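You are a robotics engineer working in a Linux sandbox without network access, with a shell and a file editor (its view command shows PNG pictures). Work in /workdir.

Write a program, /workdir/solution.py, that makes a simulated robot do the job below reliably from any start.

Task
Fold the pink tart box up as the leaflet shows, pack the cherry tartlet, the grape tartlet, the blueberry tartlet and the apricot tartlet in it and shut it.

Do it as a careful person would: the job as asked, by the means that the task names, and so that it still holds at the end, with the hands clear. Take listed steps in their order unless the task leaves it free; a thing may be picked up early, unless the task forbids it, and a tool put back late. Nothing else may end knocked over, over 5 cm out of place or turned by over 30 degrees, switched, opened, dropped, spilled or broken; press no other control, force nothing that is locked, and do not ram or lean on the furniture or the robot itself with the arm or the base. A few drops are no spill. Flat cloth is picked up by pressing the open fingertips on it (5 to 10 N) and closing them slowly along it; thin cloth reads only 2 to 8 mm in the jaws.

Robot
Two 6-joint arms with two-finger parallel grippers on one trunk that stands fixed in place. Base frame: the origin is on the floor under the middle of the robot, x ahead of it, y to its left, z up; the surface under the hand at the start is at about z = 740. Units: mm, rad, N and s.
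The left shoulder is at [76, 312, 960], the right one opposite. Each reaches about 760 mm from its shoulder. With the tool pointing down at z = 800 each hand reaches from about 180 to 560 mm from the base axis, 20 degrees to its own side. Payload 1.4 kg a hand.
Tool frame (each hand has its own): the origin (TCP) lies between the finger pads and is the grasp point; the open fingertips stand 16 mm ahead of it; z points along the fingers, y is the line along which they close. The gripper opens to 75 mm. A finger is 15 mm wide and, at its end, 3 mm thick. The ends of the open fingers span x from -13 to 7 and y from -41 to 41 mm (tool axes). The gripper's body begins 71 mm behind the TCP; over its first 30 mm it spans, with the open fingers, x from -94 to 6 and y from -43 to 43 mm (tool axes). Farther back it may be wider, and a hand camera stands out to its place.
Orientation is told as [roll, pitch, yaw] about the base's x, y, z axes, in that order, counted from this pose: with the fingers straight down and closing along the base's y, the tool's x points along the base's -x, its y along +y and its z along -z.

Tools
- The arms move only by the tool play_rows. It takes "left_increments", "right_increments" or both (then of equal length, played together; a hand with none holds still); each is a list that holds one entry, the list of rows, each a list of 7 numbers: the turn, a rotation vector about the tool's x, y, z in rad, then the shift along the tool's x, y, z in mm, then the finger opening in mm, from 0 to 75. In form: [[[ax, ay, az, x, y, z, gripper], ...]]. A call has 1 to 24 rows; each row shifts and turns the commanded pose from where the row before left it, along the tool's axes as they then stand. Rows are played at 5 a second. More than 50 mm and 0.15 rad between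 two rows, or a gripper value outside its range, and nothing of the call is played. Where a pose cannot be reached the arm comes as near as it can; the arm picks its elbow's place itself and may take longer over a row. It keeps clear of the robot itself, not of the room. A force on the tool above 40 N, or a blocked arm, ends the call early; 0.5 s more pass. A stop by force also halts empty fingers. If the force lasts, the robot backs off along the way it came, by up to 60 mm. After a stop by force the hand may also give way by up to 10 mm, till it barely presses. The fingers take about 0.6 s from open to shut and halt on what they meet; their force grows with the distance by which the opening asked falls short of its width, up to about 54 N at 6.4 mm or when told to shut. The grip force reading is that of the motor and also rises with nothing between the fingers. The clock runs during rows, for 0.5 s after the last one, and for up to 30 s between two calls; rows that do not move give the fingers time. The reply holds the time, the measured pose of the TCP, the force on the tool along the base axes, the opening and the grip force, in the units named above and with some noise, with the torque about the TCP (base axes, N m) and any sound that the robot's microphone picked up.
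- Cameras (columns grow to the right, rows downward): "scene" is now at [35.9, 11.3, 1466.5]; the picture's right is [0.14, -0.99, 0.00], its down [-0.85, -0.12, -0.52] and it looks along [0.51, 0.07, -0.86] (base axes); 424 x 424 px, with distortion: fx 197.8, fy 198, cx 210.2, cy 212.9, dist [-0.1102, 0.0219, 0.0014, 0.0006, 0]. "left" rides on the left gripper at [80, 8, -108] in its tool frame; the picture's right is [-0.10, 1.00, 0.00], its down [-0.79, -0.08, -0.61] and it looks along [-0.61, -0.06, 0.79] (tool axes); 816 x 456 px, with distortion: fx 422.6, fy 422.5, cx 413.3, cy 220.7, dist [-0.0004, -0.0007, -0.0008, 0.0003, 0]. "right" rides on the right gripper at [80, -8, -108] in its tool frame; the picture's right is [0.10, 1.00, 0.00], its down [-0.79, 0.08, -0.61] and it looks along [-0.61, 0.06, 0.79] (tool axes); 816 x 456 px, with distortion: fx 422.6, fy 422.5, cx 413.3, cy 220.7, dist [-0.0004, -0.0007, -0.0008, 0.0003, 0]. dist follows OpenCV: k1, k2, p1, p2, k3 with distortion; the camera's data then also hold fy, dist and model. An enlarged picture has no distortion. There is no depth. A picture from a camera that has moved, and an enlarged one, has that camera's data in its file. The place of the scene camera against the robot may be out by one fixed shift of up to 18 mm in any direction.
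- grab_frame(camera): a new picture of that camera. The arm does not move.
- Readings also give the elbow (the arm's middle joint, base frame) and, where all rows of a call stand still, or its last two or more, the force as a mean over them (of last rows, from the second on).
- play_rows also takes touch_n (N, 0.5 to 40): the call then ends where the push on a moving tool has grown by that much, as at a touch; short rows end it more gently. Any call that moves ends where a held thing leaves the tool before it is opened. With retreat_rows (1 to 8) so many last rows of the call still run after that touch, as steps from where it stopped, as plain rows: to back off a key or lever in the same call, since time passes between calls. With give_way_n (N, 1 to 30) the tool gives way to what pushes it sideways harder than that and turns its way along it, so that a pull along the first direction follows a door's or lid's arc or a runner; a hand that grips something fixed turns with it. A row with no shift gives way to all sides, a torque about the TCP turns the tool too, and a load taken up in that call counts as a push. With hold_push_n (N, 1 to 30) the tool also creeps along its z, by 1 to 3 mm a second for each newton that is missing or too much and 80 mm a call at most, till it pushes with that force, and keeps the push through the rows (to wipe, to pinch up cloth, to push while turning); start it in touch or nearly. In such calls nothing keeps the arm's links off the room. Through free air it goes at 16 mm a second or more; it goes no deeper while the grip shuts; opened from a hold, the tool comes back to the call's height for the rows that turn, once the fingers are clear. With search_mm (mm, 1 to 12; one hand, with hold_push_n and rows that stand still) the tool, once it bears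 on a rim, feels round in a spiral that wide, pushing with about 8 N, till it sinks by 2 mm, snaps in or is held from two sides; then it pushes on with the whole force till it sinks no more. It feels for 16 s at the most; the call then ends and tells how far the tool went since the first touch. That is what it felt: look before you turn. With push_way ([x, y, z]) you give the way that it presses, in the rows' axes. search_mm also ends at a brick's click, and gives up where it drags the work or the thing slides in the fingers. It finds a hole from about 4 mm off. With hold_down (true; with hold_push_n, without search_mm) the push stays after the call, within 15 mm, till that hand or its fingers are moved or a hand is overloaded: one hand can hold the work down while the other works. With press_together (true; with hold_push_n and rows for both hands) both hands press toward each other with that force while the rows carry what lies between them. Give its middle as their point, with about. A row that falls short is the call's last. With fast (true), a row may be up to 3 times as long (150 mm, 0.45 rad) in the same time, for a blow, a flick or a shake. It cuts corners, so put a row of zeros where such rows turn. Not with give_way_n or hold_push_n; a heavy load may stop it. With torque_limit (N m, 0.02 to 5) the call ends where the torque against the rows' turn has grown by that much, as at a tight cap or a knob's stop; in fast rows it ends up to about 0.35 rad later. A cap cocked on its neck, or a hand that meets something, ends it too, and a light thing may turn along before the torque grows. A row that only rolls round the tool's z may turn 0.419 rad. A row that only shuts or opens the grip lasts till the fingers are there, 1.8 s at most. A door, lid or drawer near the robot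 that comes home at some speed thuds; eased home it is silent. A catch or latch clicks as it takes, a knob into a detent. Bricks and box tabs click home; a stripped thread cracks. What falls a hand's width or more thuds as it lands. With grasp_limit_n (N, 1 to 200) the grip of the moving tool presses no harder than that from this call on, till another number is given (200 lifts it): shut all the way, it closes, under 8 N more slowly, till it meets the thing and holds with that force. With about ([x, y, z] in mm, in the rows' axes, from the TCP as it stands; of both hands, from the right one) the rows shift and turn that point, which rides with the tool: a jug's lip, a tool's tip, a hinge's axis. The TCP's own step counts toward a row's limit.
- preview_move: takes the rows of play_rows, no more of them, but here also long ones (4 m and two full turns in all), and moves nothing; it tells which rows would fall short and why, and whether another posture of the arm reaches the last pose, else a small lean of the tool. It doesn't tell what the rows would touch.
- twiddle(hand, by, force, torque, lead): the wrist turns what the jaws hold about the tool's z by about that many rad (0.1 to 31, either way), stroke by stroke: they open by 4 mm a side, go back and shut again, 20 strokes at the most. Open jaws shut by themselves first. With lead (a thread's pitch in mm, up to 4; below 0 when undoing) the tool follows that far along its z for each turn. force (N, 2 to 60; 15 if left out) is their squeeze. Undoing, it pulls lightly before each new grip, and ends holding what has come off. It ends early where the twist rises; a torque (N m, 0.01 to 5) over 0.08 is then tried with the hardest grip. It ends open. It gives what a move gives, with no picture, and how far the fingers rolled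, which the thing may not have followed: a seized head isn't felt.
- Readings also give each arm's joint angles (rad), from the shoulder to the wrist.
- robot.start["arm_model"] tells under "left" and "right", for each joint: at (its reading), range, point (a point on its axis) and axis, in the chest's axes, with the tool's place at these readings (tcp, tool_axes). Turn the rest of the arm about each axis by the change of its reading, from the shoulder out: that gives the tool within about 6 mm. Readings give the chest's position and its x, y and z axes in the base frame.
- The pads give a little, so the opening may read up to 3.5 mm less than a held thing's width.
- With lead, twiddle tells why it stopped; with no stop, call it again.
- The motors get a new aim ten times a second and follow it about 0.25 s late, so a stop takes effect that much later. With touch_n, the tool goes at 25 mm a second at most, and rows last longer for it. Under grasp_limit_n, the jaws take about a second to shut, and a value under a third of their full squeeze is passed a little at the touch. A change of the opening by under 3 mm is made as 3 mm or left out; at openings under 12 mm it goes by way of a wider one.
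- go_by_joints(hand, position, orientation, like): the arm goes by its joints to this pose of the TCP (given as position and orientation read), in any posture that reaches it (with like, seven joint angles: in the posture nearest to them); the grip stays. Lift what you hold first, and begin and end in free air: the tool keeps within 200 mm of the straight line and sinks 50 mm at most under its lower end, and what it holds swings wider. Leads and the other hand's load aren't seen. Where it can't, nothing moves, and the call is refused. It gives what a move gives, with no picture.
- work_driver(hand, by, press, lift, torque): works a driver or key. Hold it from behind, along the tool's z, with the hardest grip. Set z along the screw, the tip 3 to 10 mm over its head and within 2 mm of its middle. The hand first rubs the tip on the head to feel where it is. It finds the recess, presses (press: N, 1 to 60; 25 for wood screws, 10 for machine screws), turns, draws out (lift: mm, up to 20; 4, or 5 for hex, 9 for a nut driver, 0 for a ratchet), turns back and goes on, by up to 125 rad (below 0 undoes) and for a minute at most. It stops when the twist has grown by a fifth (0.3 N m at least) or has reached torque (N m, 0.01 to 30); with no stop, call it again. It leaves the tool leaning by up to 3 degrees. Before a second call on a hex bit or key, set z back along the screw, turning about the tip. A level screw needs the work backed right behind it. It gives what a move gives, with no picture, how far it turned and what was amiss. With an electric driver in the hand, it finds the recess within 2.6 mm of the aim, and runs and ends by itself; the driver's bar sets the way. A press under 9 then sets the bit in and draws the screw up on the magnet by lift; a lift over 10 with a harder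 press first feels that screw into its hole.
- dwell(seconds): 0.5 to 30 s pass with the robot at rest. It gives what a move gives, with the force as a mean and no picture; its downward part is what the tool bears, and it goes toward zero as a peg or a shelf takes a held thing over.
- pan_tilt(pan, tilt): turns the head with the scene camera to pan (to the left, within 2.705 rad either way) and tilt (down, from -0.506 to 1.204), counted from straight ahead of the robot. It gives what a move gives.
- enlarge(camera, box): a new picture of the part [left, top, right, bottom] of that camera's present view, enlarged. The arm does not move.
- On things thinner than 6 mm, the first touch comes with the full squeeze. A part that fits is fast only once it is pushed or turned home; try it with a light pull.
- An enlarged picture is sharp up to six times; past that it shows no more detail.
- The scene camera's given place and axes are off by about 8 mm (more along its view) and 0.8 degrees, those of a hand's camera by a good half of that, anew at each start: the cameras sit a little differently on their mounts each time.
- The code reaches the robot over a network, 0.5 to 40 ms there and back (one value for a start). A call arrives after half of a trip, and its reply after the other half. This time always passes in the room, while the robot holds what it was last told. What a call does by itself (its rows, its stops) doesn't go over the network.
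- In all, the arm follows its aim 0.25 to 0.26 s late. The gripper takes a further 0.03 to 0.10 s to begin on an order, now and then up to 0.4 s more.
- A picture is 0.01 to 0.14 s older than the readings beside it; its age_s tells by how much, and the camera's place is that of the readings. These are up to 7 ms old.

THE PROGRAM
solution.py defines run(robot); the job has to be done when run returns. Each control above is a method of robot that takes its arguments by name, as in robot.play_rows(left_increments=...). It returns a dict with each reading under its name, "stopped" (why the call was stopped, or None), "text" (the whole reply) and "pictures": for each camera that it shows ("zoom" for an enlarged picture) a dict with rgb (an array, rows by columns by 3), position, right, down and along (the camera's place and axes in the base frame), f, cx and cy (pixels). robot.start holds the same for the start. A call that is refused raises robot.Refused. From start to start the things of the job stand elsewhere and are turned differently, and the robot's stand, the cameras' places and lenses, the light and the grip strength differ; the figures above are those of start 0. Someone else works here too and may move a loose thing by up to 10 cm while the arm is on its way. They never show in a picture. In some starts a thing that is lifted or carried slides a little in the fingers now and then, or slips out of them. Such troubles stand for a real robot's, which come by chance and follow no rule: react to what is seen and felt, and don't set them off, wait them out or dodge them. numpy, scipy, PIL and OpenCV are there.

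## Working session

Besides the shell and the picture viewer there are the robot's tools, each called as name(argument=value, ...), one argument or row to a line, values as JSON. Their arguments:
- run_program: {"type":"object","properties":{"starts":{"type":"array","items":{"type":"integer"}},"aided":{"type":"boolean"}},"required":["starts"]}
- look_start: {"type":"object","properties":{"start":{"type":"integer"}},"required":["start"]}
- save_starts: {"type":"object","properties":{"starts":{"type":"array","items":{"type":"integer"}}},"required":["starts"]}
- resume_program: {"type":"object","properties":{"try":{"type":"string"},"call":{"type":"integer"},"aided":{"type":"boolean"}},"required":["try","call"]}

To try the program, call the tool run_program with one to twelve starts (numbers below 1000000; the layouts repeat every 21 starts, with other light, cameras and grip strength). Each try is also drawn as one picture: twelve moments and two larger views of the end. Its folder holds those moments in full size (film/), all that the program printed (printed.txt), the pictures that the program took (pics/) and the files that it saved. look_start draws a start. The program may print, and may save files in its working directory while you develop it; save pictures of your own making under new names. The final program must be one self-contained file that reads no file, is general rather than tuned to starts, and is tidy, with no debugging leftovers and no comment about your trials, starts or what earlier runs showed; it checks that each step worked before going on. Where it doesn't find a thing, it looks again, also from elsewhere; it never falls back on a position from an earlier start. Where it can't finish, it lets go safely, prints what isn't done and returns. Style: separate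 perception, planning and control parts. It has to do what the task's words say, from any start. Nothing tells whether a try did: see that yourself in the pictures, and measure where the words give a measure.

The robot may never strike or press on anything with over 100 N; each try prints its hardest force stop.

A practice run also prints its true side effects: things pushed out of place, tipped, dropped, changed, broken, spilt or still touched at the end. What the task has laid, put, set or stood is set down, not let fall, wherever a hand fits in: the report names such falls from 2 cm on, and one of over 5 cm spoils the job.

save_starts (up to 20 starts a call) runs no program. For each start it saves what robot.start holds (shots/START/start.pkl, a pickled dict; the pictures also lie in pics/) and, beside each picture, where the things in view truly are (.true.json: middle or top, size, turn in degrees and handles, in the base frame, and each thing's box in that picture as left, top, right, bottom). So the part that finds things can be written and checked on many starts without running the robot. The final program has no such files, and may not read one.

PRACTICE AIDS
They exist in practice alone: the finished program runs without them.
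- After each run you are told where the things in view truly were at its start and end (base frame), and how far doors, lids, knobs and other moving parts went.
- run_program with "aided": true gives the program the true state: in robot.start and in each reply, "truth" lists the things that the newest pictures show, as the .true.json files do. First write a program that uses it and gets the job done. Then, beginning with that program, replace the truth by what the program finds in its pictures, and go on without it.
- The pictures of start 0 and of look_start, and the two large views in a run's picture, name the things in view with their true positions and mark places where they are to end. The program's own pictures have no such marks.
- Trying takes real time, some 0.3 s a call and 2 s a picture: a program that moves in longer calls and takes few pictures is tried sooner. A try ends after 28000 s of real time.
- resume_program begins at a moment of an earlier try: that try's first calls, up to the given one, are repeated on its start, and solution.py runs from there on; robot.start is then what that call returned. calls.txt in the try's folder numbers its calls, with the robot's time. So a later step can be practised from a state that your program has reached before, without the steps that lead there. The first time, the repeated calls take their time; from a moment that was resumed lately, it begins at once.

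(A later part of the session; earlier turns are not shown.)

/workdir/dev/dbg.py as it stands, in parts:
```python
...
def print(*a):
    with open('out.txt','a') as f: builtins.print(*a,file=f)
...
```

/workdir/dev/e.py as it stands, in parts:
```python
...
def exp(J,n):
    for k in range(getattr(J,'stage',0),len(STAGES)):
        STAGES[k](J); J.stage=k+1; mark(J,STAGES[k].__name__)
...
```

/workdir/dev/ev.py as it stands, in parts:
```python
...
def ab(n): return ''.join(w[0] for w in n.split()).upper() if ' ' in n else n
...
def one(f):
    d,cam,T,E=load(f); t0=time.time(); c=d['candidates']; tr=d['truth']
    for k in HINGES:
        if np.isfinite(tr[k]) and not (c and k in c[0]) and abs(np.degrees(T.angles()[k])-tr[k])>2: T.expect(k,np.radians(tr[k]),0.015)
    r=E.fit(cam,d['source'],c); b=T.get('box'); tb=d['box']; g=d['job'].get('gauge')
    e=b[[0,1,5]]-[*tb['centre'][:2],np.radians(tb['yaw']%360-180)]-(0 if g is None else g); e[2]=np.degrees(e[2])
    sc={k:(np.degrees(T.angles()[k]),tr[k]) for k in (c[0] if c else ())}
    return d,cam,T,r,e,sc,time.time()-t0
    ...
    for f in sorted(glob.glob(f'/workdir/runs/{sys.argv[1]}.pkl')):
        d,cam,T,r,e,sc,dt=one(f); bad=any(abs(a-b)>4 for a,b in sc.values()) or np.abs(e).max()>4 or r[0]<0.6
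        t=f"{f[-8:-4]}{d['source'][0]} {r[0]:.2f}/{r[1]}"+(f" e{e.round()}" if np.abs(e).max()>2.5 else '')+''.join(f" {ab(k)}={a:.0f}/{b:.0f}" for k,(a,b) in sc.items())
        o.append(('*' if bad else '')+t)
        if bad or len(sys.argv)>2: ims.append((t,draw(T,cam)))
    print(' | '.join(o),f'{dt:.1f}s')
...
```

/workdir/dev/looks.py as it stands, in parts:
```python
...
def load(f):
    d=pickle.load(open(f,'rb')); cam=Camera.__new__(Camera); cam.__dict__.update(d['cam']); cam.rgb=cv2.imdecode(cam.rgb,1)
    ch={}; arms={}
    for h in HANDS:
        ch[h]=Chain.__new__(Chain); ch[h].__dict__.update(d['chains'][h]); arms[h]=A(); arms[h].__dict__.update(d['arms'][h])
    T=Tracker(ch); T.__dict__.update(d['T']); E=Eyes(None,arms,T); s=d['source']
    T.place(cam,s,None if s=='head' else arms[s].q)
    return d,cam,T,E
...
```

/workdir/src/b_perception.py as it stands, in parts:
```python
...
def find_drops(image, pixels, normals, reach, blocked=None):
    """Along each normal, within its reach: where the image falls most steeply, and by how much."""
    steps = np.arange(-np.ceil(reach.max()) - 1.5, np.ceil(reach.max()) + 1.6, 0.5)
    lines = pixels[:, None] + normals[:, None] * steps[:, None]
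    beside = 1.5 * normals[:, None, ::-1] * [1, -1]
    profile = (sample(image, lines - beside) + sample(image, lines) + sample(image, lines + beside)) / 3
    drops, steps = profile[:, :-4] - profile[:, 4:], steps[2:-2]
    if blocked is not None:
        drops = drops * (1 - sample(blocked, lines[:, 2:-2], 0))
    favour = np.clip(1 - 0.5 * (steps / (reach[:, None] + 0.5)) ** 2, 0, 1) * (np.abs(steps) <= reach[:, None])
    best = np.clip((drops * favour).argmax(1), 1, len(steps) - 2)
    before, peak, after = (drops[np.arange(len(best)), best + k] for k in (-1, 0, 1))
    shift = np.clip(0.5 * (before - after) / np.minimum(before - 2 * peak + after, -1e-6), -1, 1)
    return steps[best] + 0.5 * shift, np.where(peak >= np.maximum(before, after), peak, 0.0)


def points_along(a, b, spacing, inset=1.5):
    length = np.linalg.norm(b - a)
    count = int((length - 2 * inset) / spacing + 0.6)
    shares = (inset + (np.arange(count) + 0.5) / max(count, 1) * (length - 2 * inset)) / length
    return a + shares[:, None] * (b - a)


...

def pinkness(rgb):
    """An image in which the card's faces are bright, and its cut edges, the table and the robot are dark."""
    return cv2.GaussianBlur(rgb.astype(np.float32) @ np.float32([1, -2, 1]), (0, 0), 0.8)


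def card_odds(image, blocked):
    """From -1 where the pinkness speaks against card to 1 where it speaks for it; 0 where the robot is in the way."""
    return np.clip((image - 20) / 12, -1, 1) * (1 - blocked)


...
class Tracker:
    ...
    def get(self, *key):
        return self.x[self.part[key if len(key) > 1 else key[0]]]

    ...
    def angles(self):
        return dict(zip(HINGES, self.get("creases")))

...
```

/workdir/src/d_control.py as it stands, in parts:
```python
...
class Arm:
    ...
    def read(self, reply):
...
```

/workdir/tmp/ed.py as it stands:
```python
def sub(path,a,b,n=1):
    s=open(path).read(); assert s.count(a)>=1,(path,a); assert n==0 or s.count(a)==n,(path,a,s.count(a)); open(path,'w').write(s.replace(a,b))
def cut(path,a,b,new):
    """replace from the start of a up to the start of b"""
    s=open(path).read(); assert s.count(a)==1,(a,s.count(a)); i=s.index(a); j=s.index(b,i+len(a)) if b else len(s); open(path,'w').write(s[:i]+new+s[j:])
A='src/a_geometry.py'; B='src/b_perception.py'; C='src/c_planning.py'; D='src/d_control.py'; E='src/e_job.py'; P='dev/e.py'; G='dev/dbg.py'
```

```bash
cd /workdir && python3 dev/ev.py '067_start5/look*'; cat dev/dbg.py
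```

```text
*0005h 0.78/231 e[11. 16. -1.] | 0006h 0.71/178 | *0008r 0.81/110 e[ 2. -7.  0.] | 0010r 0.70/76 | 0012r 0.91/79 | 0015r 0.73/58 | 0021h 0.67/230 | 0022h 0.63/171 | *0028h 0.58/202 | *0029h 0.55/152 | 0031l 0.85/165 | 0033l 0.86/137 | 0035l 0.94/163 | 0037l 0.85/128 | 0041r 0.76/105 | 0048r 0.82/131 NS=12/12 | *0058r 0.67/70 NS=86/29 | *0068r 0.69/75 NS=86/64 | 0070r 0.73/88 | 0077r 0.64/91 FS=7/7 | *0087r 0.52/44 FS=26/19 | 0097r 0.63/53 FS=30/29 | 0107r 0.63/57 FS=38/37 | 0117r 0.76/67 FS=66/65 | 0123r 0.77/113 | 0146r 0.73/125 NS=94/94 | 0148r 0.93/53 | *0176r 0.00/0 FS=89/85 | *0178r 0.40/2 | 0198r 0.84/52 FS=88/87 | 0206l 0.92/34 | *0222l 1.00/9 FFE=96/90 | 0232l 0.68/110 | 0248l 0.74/107 NFE=90/89 | 0258l 0.88/145 | 0282l 0.90/145 front=49/49 | 0286l 0.60/60 | 0318l 0.71/72 | 0321r 0.90/45 | 0334r 0.81/114 | 0350r 0.80/118 NBE=86/86 | 0352r 0.75/54 | *0368r 0.73/49 FBE=84/92 | 0371r 0.72/50 | *0378r 0.78/64 NW=5/13 | 0388r 0.85/57 NW=36/35 | 0397r 0.79/68 NW=84/82 | 0404r 0.76/75 NW=98/98 | 0406r 0.85/55 | 0413r 0.86/51 FW=2/2 | 0420r 0.83/64 FW=11/12 | 0430r 0.89/55 FW=22/21 | 0440r 0.83/50 FW=28/27 | 0450r 0.88/53 FW=35/34 | 0460r 0.81/50 FW=67/67 | 0467r 0.88/100 FW=89/89 | 0474r 0.77/72 FW=96/96 | 0476r 0.75/73 | *0483r 0.52/56 e[-4. -0.  1.] flap=27/18 | *0493r 0.65/67 e[-5.  0.  1.] flap=38/34 | 0503r 0.70/83 flap=66/65 | *0507r 0.59/82 | *0530r 0.47/121 back=31/0 | *0538r 0.70/206 e[6. 3. 1.] | 0555l 0.77/89 e[-3.  2. -0.] | 0565l 0.70/66 | 0579l 0.89/190 | 0588l 0.81/175 | *0604l 0.56/58 | 0614l 0.77/70 | *0632l 0.38/38 | 0641l 0.64/120 | 0643l 0.71/129 | *0672l 0.70/62 e[-5.  2. -0.] | 0678l 0.83/101 | 0711l 0.81/77 0.3s


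# ---- development only ----
import pickle, time, os, builtins, sys, traceback
def print(*a):
    with open('out.txt','a') as f: builtins.print(*a,file=f)
TN={'near side':'right side','far side':'left side','near front ear':'right front ear','far front ear':'left front ear','near back ear':'right back ear','far back ear':'left back ear','front':'front wall','rim':'wall top','inner':'inner wall','back':'back wall','lid':'lid','flap':'lid flap','near wing':'right lid wing','far wing':'left lid wing'}
AID=True
def ab(n): return ''.join(w[0] for w in n.split()).upper() if ' ' in n else n
class Log:
    def __init__(s,robot):
        s.r=robot; s.log=[]; s.start=robot.start; s.Refused=robot.Refused; s.truth={}; s.clock=0; s.n=0; s.take(robot.start); s.said={}; s.verbose=False; s.last={}
    def take(s,r):
        s.now={t['name']:t for t in r.get('truth') or []}; s.truth.update(s.now); s.clock=r.get('clock',s.clock); s.last=r
    def __getattr__(s,n):
        f=getattr(s.r,n)
        def g(**k):
            r=f(**k); s.take(r); s.n+=1
            s.log.append((n,k,{a:b for a,b in r.items() if a not in('pictures','text')}))
            for w in r.get('text','').split('\n'):
                if len(w)<300 and re.search('sound|heard|click|thud|microphone',w): print('   SOUND',s.n,w,[a for a in r if re.search('sound|hear|click|micro',a)])
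            return r
        return g
    def tart(s,k):
        t=s.truth.get(k+' tartlet'); b=s.truth.get('pink tart box')
        if not t: return ''
        return f"{t['centre']} inbox{(vec(*t['centre'])-[*b['centre'][:2],740])@turn(EZ*np.radians(b['yaw']-180))} tilt{t['tilt']}"+('' if k+' tartlet' in s.now else ' (old)')
    def ang(s,k):
        t=s.truth.get('pink tart box '+TN[k]); return t['now'] if t else np.nan
    def tr(s,full=False):
        """what changed in the truth"""
        b=s.now.get('pink tart box'); o=''
        if b:
            t=f"({b['centre'][0]:.0f},{b['centre'][1]:.0f},{b['centre'][2]-740:.0f})y{(b['yaw']%360)-180:.0f}"+(f"t{b['tilt']}" if b['tilt'] else '')
            if full or t!=s.said.get('box'): o=t+' '
            s.said['box']=t
        for k,v in TN.items():
            t=s.now.get('pink tart box '+v)
            if t and (abs(t['now']-s.said.get(k,0))>0.9 or full and abs(t['now'])>1): o+=f"{ab(k)}={t['now']:.0f} "; s.said[k]=t['now']
        return o
def overlay(T,cam,name):
    im=np.ascontiguousarray(cam.rgb.copy()); f=T.last_fit
    for p,ok in zip(f['pixels'],f['fits']): cv2.circle(im,tuple(np.round(p).astype(int)),1,(0,255,0) if ok else (0,0,255),-1)
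    cv2.imwrite(name+'.jpg',im[...,::-1],[cv2.IMWRITE_JPEG_QUALITY,88])
def caller():
    for f in traceback.extract_stack()[::-1]:
        if f.name not in ('caller','play','move','follow','fit','look','look_from_head','check_mount','dplay','dfit'): return f.name
def state_of(J):
    return dict(T={k:v for k,v in J.tracker.__dict__.items() if k not in('chains','see_fingers')},arms={h:{k:v for k,v in a.__dict__.items() if k!='chain'} for h,a in J.arms.items()},clicks=J.motion.clicks,wide=J.eyes.wide and J.eyes.wide.__dict__,
                chains={h:a.chain.__dict__ for h,a in J.arms.items()},job={k:v for k,v in J.__dict__.items() if k not in('motion','arms','tracker','eyes','R') and not callable(v)})
def restore(J,s):
    J.tracker.__dict__.update(s['T']); J.__dict__.update(s['job']); J.motion.clicks=s.get('clicks',0)
    for h,a in J.arms.items(): a.__dict__.update(s['arms'][h]); a.chain.__dict__.update(s['chains'][h])
    J.eyes.wide=Camera.__new__(Camera); J.eyes.wide.__dict__.update(s['wide'])
def mark(J,tag=''):
    R=J.R; pickle.dump(dict(state_of(J),n=R.n,truth=R.truth,clock=R.clock),open(f'cp{R.n}.pkl','wb')); print(f'== CP {R.n} t={R.clock:.0f} {tag} | {R.tr(True)}')
def resumed(J):
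    """load the checkpoint that belongs to this moment"""
    import glob
    R=J.R
    if R.clock<1: return None
    for f in sorted(glob.glob('/workdir/runs/*/cp*.pkl'),reverse=True):
        s=pickle.load(open(f,'rb'))
        if abs(s['clock']-R.clock)<1.5 and abs(s['arms']['right']['opening']-R.start['right_opening'])<2 and np.abs(np.array(R.start['right_joint angles'])[Chain.USED]-s['arms']['right']['motors']).max()<0.012:
            restore(J,s); R.n=s['n']; R.truth={**s['truth'],**R.truth}; print('resumed',f); return s['n']
    raise SystemExit('no checkpoint '+str((R.clock,R.start['right_opening'],R.start['right_joint angles'])))
def instrument(J,R):
    J.R=R; M,E,T=J.motion,J.eyes,J.tracker; play,fit=M.play,E.fit; dry=type(R.r).__name__=='Fake'
    def dplay(tracks,free=False,**k):
        if dry: [R.r.low(T.links(h,q)[0],op,min(M.arms[h].chain.margin(q),q[2]-0.3)) for h in tracks for q,_,op in tracks[h]]
        try: play(tracks,free,**k)
        finally:
            t=R.tr()
            if (not free and R.verbose) or ('=' in t):
                o=f'#{R.n} {caller()}'
                for h in tracks:
                    a=M.arms[h]; Bi=np.linalg.inv(T.box()); to=Bi@M.tool(h); w=a.opening
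                    tips=sorted((apply(to,TIP+s*EY*w/2) for s in (1,-1)),key=lambda p:np.linalg.norm(p[:2]-[0,-100]))
                    f=lambda v:'['+' '.join(f'{x:.0f}' for x in v)+']'
                    o+=f" {h[0]}"+(f(tips[0])+f(tips[1]) if w>8 else f(apply(to,TIP)))+f" e{f(apply(to,TIP)-apply(Bi@M.aim(h),TIP))} F{f(a.force)} g{w:.0f}/{R.last.get(h+'_grip_force',0):.0f}"
                print(o,'|',t)
    def dfit(cam,source,candidates=()):
        if dry:
            for k in (candidates[0] if candidates else ()): T.expect(k,DRY(k,T.angles()[k]),0.01)
            return 1,100
        pickle.dump(dict(state_of(J),cam=dict(cam.__dict__,rgb=cv2.imencode('.png',cam.rgb)[1]),source=source,candidates=candidates,truth={k:R.ang(k) for k in TN},box=R.truth.get('pink tart box')),open(f'look{R.n:04d}.pkl','wb'))
        if AID and R.truth:
            for k in TN:
                if np.isfinite(R.ang(k)) and abs(np.degrees(T.angles()[k])-R.ang(k))>1.5: T.expect(k,np.radians(R.ang(k)),0.015)
            tb=R.truth['pink tart box']; now=vec(*tb['centre'][:2],np.radians(tb['yaw']%360-180)); off=getattr(J,'gauge',None); idx=T.part['box'][[0,1,5]]
            if off is not None and np.abs(now+off-T.x[idx]).dot([1,1,100])>6: T.x[idx]=now+off
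            r=fit(cam,source,()); J.gauge=T.x[idx]-now
        else: r=fit(cam,source,candidates)
        if 1:
            overlay(T,cam,f'o{R.n:04d}_{source}'); b=T.get('box')
        bad=' '.join(f'{ab(k)}={np.degrees(v):.0f}/{R.ang(k):.0f}' for k,v in T.angles().items() if (candidates and k in candidates[0]) or abs(np.degrees(v)-R.ang(k))>3)
        tb=R.truth.get('pink tart box'); e=f"err({b[0]-tb['centre'][0]:.0f},{b[1]-tb['centre'][1]:.0f},{np.degrees(b[5])-(tb['yaw']%360-180):.0f})" if tb else f'est({b[0]:.0f},{b[1]:.0f},{np.degrees(b[5]):.0f})'
        print(f'  look#{R.n} {source[0]} {r[0]:.2f} {r[1]} {e} {bad}'+(' score' if candidates else ''))
        return r
    st=E.see_tartlets
    def dst(middle,span,with_box=False):
        if dry: return {k:getattr(J,'put',{}).get(k,vec(*R.truth[k+' tartlet']['centre'][:2],771)) for k in TARTLETS}
        f=st(middle,span,with_box)
        print(f'  tarts#{R.n}',*(f"{k[0]}{p.round().astype(int)}e{(p-R.truth.get(k+' tartlet',dict(centre=p))['centre']-9*EZ).round().astype(int)}" for k,p in f.items()))
        return f
    E.see_tartlets=dst
    if dry:
        sd=J.set_down_tartlet
        def dsd(kind,place,*a):
            J.put={**getattr(J,'put',{}),kind:apply(T.box(),(*place,22))}; sd(kind,place,*a)
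        J.set_down_tartlet=dsd
    M.play,E.fit=dplay,dfit
    if dry: T.see_fingers=lambda *a: 1
def DRY(k,a): return 0.7 if k=='front' else min(1.62,a*2+0.25)
def run(robot):
    np.set_printoptions(precision=2,suppress=True,linewidth=200)
    R=Log(robot); J=Job(R); instrument(J,R)
    try: exp(J,resumed(J))
    except Failed as e:
        print('FAILED',e,[f.name+':'+str(f.lineno) for f in traceback.extract_tb(e.__traceback__)][1:]); 
        if type(robot).__name__=='Fake': raise
    finally: pickle.dump(R.log,open('log.pkl','wb')); print('END',R.n,R.clock,R.tr(True))
```

View /workdir/tmp/a.png

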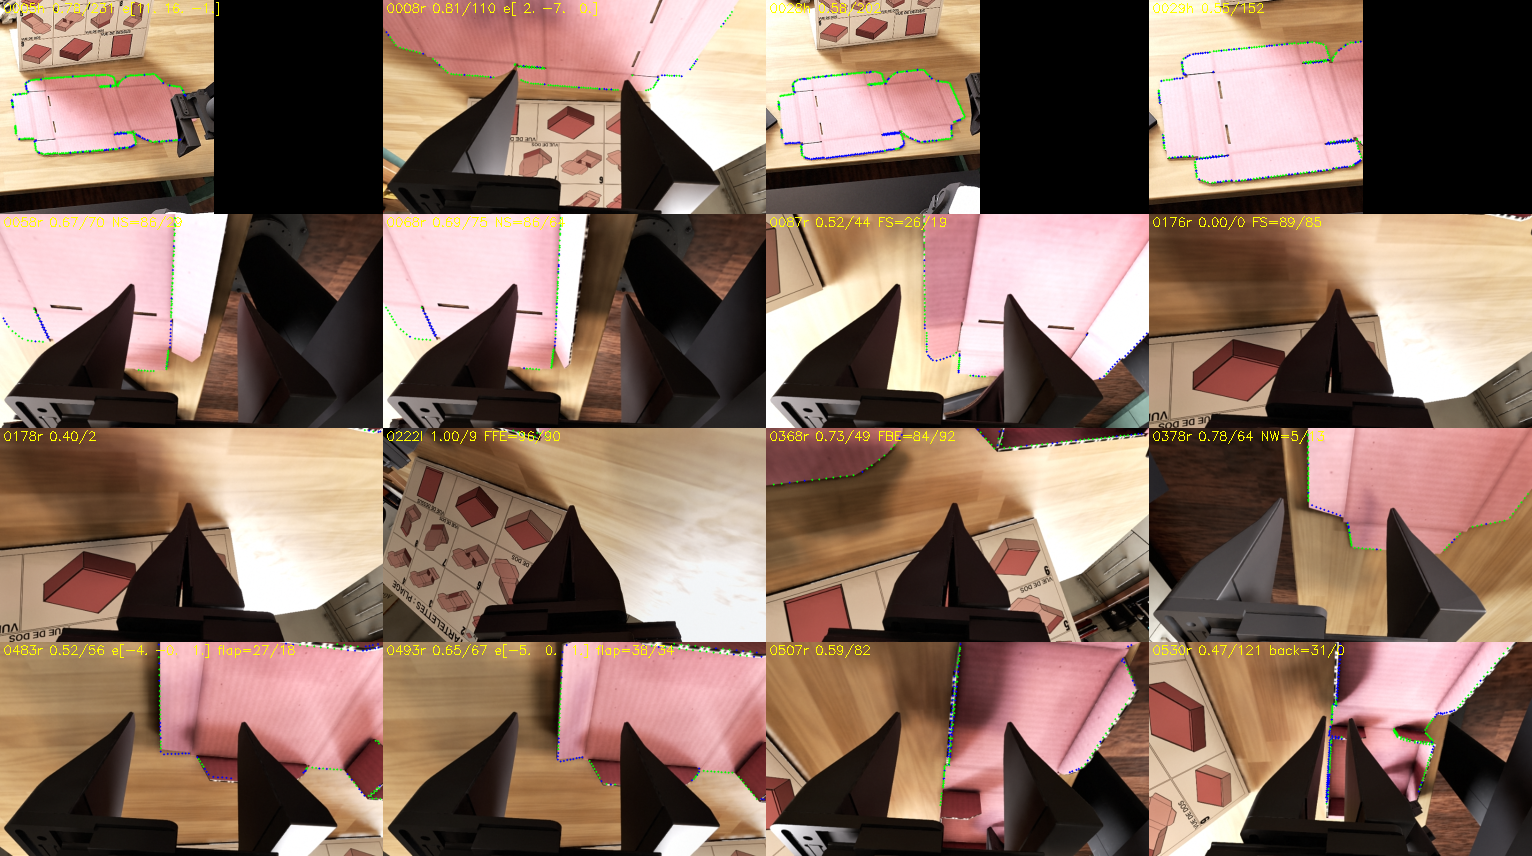

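```bash
cd /workdir && cat > tmp/z.py <<'EOF'
exec(open('/workdir/dev/ev.py').read().split("if __name__")[0])
def zoomed(f,box,k):
    d,cam,T,r,e,sc,dt=one(f); x0,y0,x1,y1=box
    im=cv2.resize(cam.rgb[y0:y1,x0:x1],None,fx=k,fy=k,interpolation=cv2.INTER_NEAREST).copy()
    pk=np.clip(pinkness(cam.rgb)*2+60,0,255).astype(np.uint8)
    pk=cv2.cvtColor(cv2.resize(pk[y0:y1,x0:x1],None,fx=k,fy=k,interpolation=cv2.INTER_NEAREST),cv2.COLOR_GRAY2RGB)
    F=T.last_fit
    for p,n,m,ok,fo in zip(F['pixels'],F['normals'],F['miss'],F['fits'],F['found']):
        a=(p-[x0,y0]+0.5)*k; b=a+n*m*k
        for I in (im,pk):
            cv2.circle(I,tuple(np.round(a).astype(int)),2,(0,255,0) if ok else (0,0,255) if fo else (255,0,0),-1)
            if fo: cv2.line(I,tuple(np.round(a).astype(int)),tuple(np.round(b).astype(int)),(255,255,0),1)
    print(cam.rgb.shape,r)
    return np.hstack([im,pk])
if __name__=='__main__':
    a=zoomed('/workdir/runs/067_start5/look0029.pkl',(0,230,190,400),4)
    b=zoomed('/workdir/runs/067_start5/look0483.pkl',(300,170,490,320),4)
    cv2.imwrite('tmp/a.png',np.vstack([a,b])[...,::-1])
    d,cam,T,E=load('/workdir/runs/067_start5/look0058.pkl'); print(cam.rgb[100,380:520:8])
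EOF
python3 tmp/z.py; sed -n '/^def pink/,/^def robot_sh/p' bak/src_076/b_perception.py
```

```text
(424, 424, 3) (np.float64(0.5527272727272727), np.int64(152))
(456, 816, 3) (np.float64(0.5233644859813084), np.int64(56))
[[255 249 255]
 [255 248 255]
 [255 247 255]
 [255 245 254]
 [255 249 255]
 [255 249 255]
 [255 250 255]
 [255 249 254]
 [254 251 255]
 [254 249 255]
 [255 251 255]
 [ 13   6   2]
 [ 41  28  14]
 [ 55  38  23]
 [ 61  43  26]
 [ 71  51  32]
 [ 65  49  31]
 [  3   2   1]]
```

View /workdir/tmp/a.png

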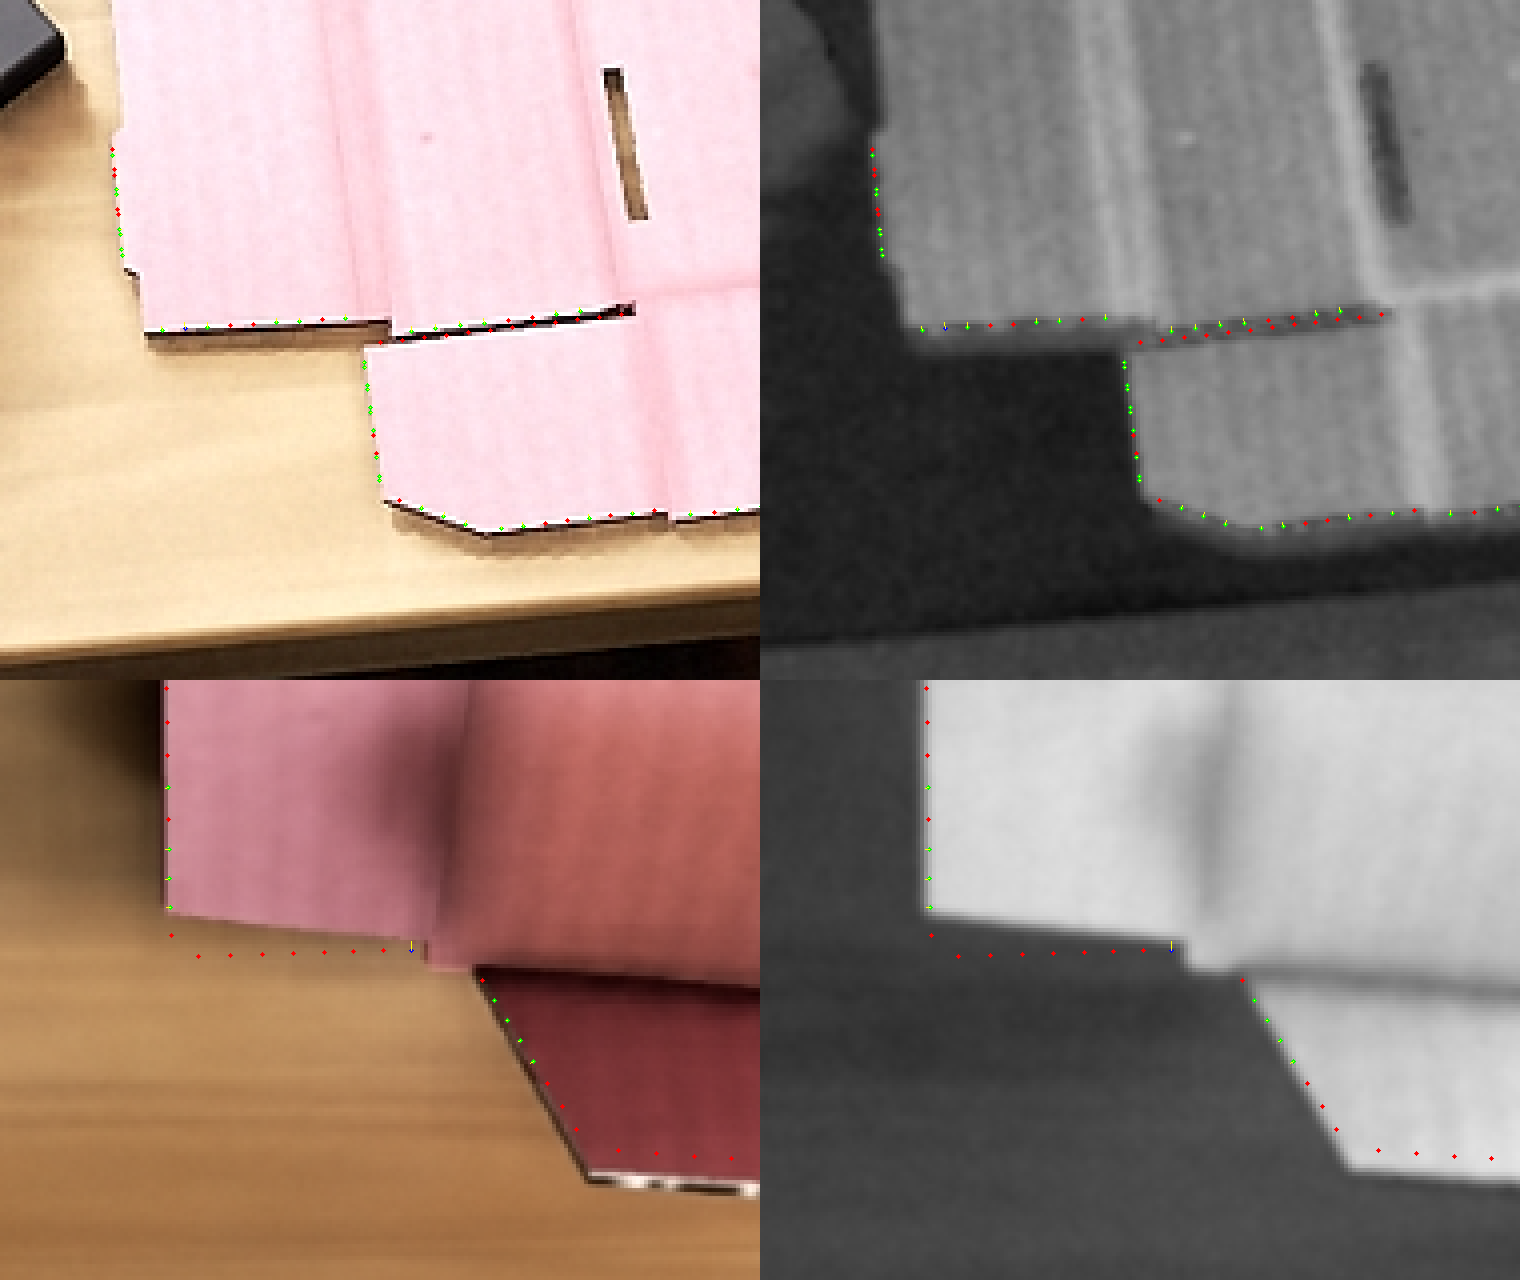

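```bash
cd /workdir && python3 - <<'EOF'
exec(open('tmp/ed.py').read())
cut(B,"    favour = np.clip(1 - 0.5","def points_along",'''    before, peaks, after, steps = drops[:, :-2], drops[:, 1:-1], drops[:, 2:], steps[1:-1]
    peaks = peaks * (peaks >= np.maximum(before, after)) * (np.abs(steps) <= reach[:, None])
    best = np.arange(len(peaks)), (peaks * (1 - 0.5 * (steps / (reach[:, None] + 0.5)) ** 2)).argmax(1)
    shift = 0.5 * (before[best] - after[best]) / np.minimum(before[best] - 2 * peaks[best] + after[best], -1e-6)
    return steps[best[1]] + 0.5 * np.clip(shift, -1, 1), peaks[best]


''')
cut(B,"def pinkness(rgb):","def card_odds",'''UNCLIPPED = np.float32(np.arange(256) + 30 * np.exp((np.arange(256) - 255) / 10))


def pinkness(rgb):
    """An image in which the card's faces are bright, and its cut edges, the table and the robot are dark."""
    return cv2.GaussianBlur(UNCLIPPED[rgb] @ np.float32([1, -2, 1]), (0, 0), 0.8)


''')
EOF
python3 dev/ev.py '067_start5/look*'
```

```text
*0005h 0.87/251 e[ 7. 15. -0.] | 0006h 0.92/230 | *0008r 1.00/135 e[ 1. -7.  0.] | 0010r 1.00/108 | 0012r 1.00/89 | 0015r 0.93/81 | 0021h 0.89/306 | 0022h 0.85/235 | 0028h 0.87/303 | 0029h 0.81/224 | 0031l 1.00/195 | 0033l 1.00/160 | 0035l 0.98/170 | 0037l 1.00/152 | 0041r 0.98/135 | 0048r 0.99/159 NS=13/12 | 0058r 0.93/93 NS=30/29 | *0068r 0.94/101 NS=86/64 | 0070r 0.93/112 | 0077r 0.90/128 FS=7/7 | 0087r 0.77/64 FS=18/19 | 0097r 0.90/76 FS=29/29 | 0107r 0.89/79 FS=37/37 | 0117r 0.93/81 FS=66/65 | 0123r 0.99/145 | 0146r 0.99/169 NS=94/94 | 0148r 1.00/57 | *0176r 0.00/0 FS=89/85 | 0178r 0.60/3 | 0198r 1.00/63 FS=88/87 | 0206l 1.00/43 | *0222l 1.00/9 FFE=104/90 | 0232l 0.88/142 | 0248l 0.90/131 NFE=90/89 | 0258l 0.96/157 | 0282l 0.98/158 front=49/49 | 0286l 0.87/87 | 0318l 0.98/86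 | 0321r 0.98/49 | 0334r 0.99/140 | 0350r 1.00/148 NBE=86/86 | 0352r 0.86/62 | 0368r 0.99/66 FBE=88/92 | 0371r 0.99/68 | 0378r 0.99/68 NW=14/13 | 0388r 1.00/67 NW=36/35 | 0397r 0.98/81 NW=82/82 | 0404r 0.98/97 NW=97/98 | 0406r 0.98/64 | 0413r 0.99/74 FW=5/2 | 0420r 0.99/76 FW=11/12 | 0430r 1.00/62 FW=23/21 | 0440r 1.00/60 FW=28/27 | 0450r 1.00/60 FW=35/34 | 0460r 1.00/62 FW=67/67 | 0467r 1.00/113 FW=89/89 | 0474r 1.00/88 FW=97/96 | 0476r 0.98/95 | *0483r 0.70/76 e[-5. -0.  1.] flap=28/18 | 0493r 0.92/94 e[-4.  1.  0.] flap=37/34 | 0503r 0.81/95 flap=65/65 | 0507r 0.90/128 | *0530r 0.59/152 back=32/0 | *0538r 0.86/256 e[5. 3. 1.] | 0555l 0.97/112 e[-3.  2. -0.] | 0565l 0.86/81 | 0579l 1.00/213 | 0588l 0.96/207 | 0604l 0.67/70 | 0614l 0.93/85 | *0632l 0.44/43 | 0641l 0.79/147 | 0643l 0.96/177 | *0672l 0.85/76 e[-4.  2. -1.] | 0678l 0.94/113 | 0711l 0.91/86 0.1s
```

View /workdir/tmp/a.png

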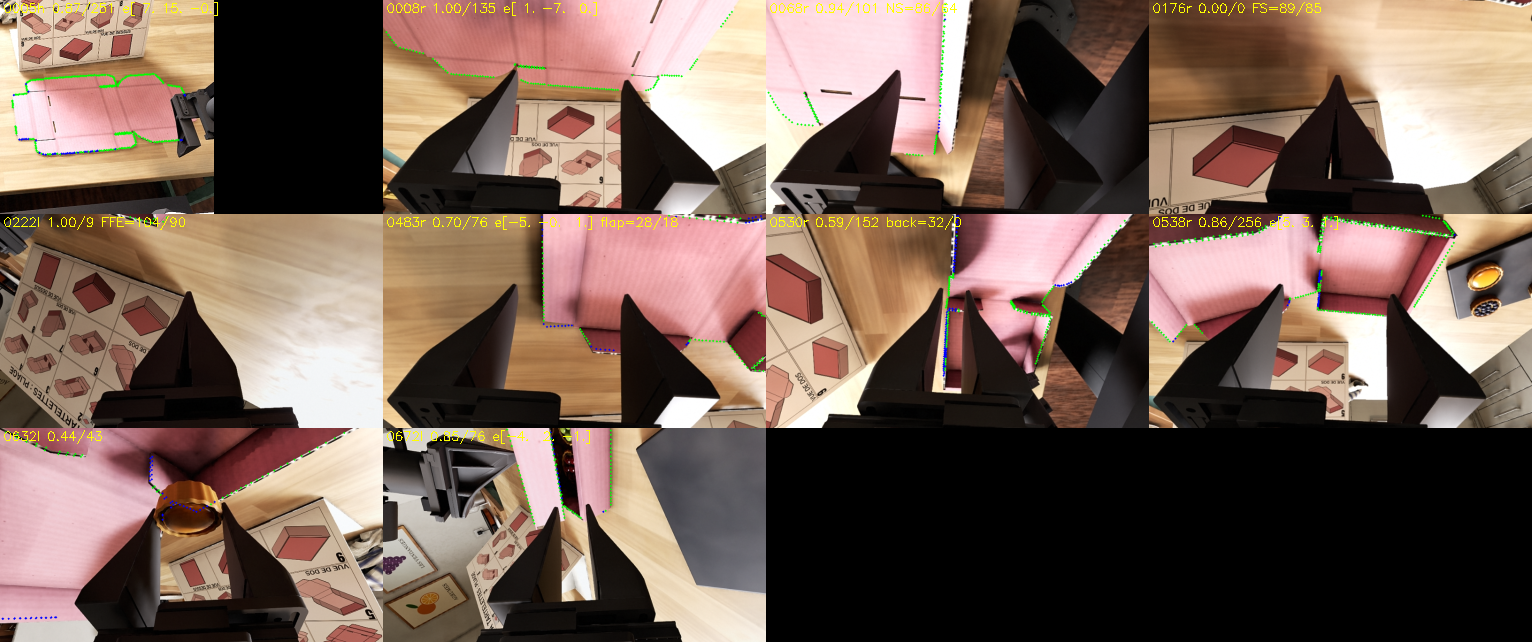

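```bash
cd /workdir && python3 - <<'EOF'
exec(open('tmp/ed.py').read())
sub(B,'''    return cv2.GaussianBlur(UNCLIPPED[rgb] @ np.float32([1, -2, 1]), (0, 0), 0.8)''','''    glare = np.clip((rgb.min(2) - np.float32(243)) / 10, 0, 1)
    return cv2.GaussianBlur(UNCLIPPED[rgb] @ np.float32([1, -2, 1]) + FAINTEST_PINK * glare, (0, 0), 0.8)''')
sub(B,"UNCLIPPED = np","FAINTEST_PINK = 20\nUNCLIPPED = np")
sub(B,"(image - 20) / 12","(image - FAINTEST_PINK) / 12")
s=open('dev/ev.py').read()
s=s.replace("        o.append(('*' if bad else '')+t)\n","        if bad or sc or len(sys.argv)>2: o.append(('*' if bad else '')+t)\n").replace("or np.abs(e).max()>4 or r[0]<0.6","or (np.abs(e).max()>4 and d['job'].get('gauge') is not None and int(f[-8:-4])>15) or r[0]<0.65").replace("if bad or sc or len","if bad or len")
open('dev/ev.py','w').write(s)
EOF
cat > tmp/y.py <<'EOF'
exec(open('/workdir/dev/ev.py').read().split("if __name__")[0])
for n in (476,483,493):
    d,cam,T,E=load(f'/workdir/runs/067_start5/look0{n}.pkl')
    print({ab(k):(round(np.degrees(v),1),d['truth'][k],round(np.degrees(np.sqrt(T.cov[i,i])),1)) for (k,v),i in zip(T.angles().items(),T.part['creases']) if k in('back','lid','flap','near wing','far wing')},d['box']['centre'],d['box']['yaw'],d['box']['tilt'],T.get('box'),np.sqrt(np.diag(T.cov))[T.part['box']],d['job']['gauge'])
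EOF
python3 tmp/y.py; for r in 067_start2 067_start4 067_start6 067_start13 067_start18; do echo $r; python3 dev/ev.py "$r/look*"; cp tmp/a.png tmp/ev_$r.png; done
```

```text
{'back': (np.float64(-0.0), 0.0, np.float64(0.1)), 'lid': (np.float64(0.1), 0.0, np.float64(0.1)), 'flap': (np.float64(-0.2), 0.3, np.float64(0.1)), 'FW': (np.float64(96.3), 96.3, np.float64(0.6)), 'NW': (np.float64(97.0), 97.5, np.float64(0.3))} [369.0, -189.0, 742.0] 172.0 0 [ 378.43 -187.15  740.     -0.     -0.     -0.13] [4.91 4.93 0.1  0.   0.   0.01] [9.43 1.85 0.01]
{'back': (np.float64(-0.0), 0.0, np.float64(0.1)), 'lid': (np.float64(0.1), 0.0, np.float64(0.1)), 'flap': (np.float64(-0.2), 17.5, np.float64(0.1)), 'FW': (np.float64(96.2), 95.6, np.float64(0.4)), 'NW': (np.float64(97.1), 97.5, np.float64(0.3))} [368.0, -193.0, 742.0] 172.0 0 [ 378.92 -187.43  740.     -0.     -0.     -0.14] [7.63 7.72 0.1  0.   0.   0.04] [9.92 1.57 0.  ]
{'back': (np.float64(-0.0), 0.0, np.float64(0.1)), 'lid': (np.float64(0.1), -0.0, np.float64(0.1)), 'flap': (np.float64(17.6), 33.9, np.float64(0.8)), 'FW': (np.float64(96.2), 88.3, np.float64(0.4)), 'NW': (np.float64(97.1), 97.5, np.float64(0.3))} [369.0, -186.0, 742.0] 172.0 0 [ 379.28 -190.88  740.     -0.     -0.     -0.13] [7.65 7.74 0.1  0.   0.   0.04] [11.28  2.12  0.01]
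067_start2
*0087r 0.95/126 e[-0.  6.  1.] FS=12/18 | *0170r 0.56/5 | *0217l 1.00/1 FFE=43/90 0.1s
067_start4
*0177r 0.62/5 | *0224l 1.00/26 FFE=47/89 | *0384r 0.96/66 FBE=85/94 | *0542r 0.94/146 flap=6/0 | *0597r 0.89/143 flap=13/17 0.2s
067_start6
*0158r 0.01/1 e[-21.   2.  -7.] NS=105/92 | *0251l 0.00/0 FFE=42/89 | *0315l 0.72/151 front=37/48 | *0409r 0.98/88 NW=6/1 | *0471r 0.38/27 e[24.  1.  1.] FW=79/17 | *0481r 0.34/23 e[21. -0.  3.] FW=81/18 | *0491r 0.45/32 e[30. -3.  1.] FW=81/20 | *0501r 0.47/32 e[26. -4.  1.] FW=81/21 | *0511r 0.40/27 e[24. -5.  2.] FW=82/22 | *0521r 0.17/12 e[11. -1.  3.] FW=73/23 | *0531r 0.40/27 e[23. -7.  2.] FW=84/30 0.3s
067_start13
*0222r 0.26/8 | *0250l 1.00/47 e[-6. -2. -0.] | *0266l 0.53/8 FFE=59/84 | *0277l 0.86/154 e[-5. -5. -1.] | *0478r 0.95/81 e[-3.  3.  0.] FW=-5/0 | *0485r 0.96/82 FW=-8/0 | *0492r 0.94/78 FW=-7/0 | *0499r 0.87/73 FW=-10/0 | *0513r 0.93/80 FW=-8/0 | *0520r 0.96/81 FW=-7/0 | *0527r 0.88/75 FW=-10/0 | *0534r 0.93/79 FW=-8/0 0.3s
067_start18
*0031l 1.00/197 e[ 5. -2. -0.] | *0182r 0.00/0 FS=103/86 | *0205l 0.76/19 e[3. 3. 1.] FFE=39/90 | *0348r 0.82/55 FBE=86/98 | *0412r 0.31/21 e[11.  3.  0.] FW=52/23 | *0432r 0.19/12 e[15. -1.  2.] FW=78/31 | *0442r 0.36/28 e[22. -3.  3.] FW=85/32 | *0452r 0.27/20 e[12. -1.  4.] FW=85/35 | *0487r 0.91/134 flap=6/0 0.3s
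```

```bash
cd /workdir && python3 dev/ev.py '067_start6/look0[1-5]*' >/dev/null; cp tmp/a.png tmp/b.png; python3 dev/ev.py '067_start13/look0[24]*' > /dev/null; python3 -c "
import cv2,numpy as np
a=cv2.imread('tmp/b.png');b=cv2.imread('tmp/a.png');cv2.imwrite('tmp/a.png',np.vstack([a[:428],b]))"
```

```text
(no output)
```

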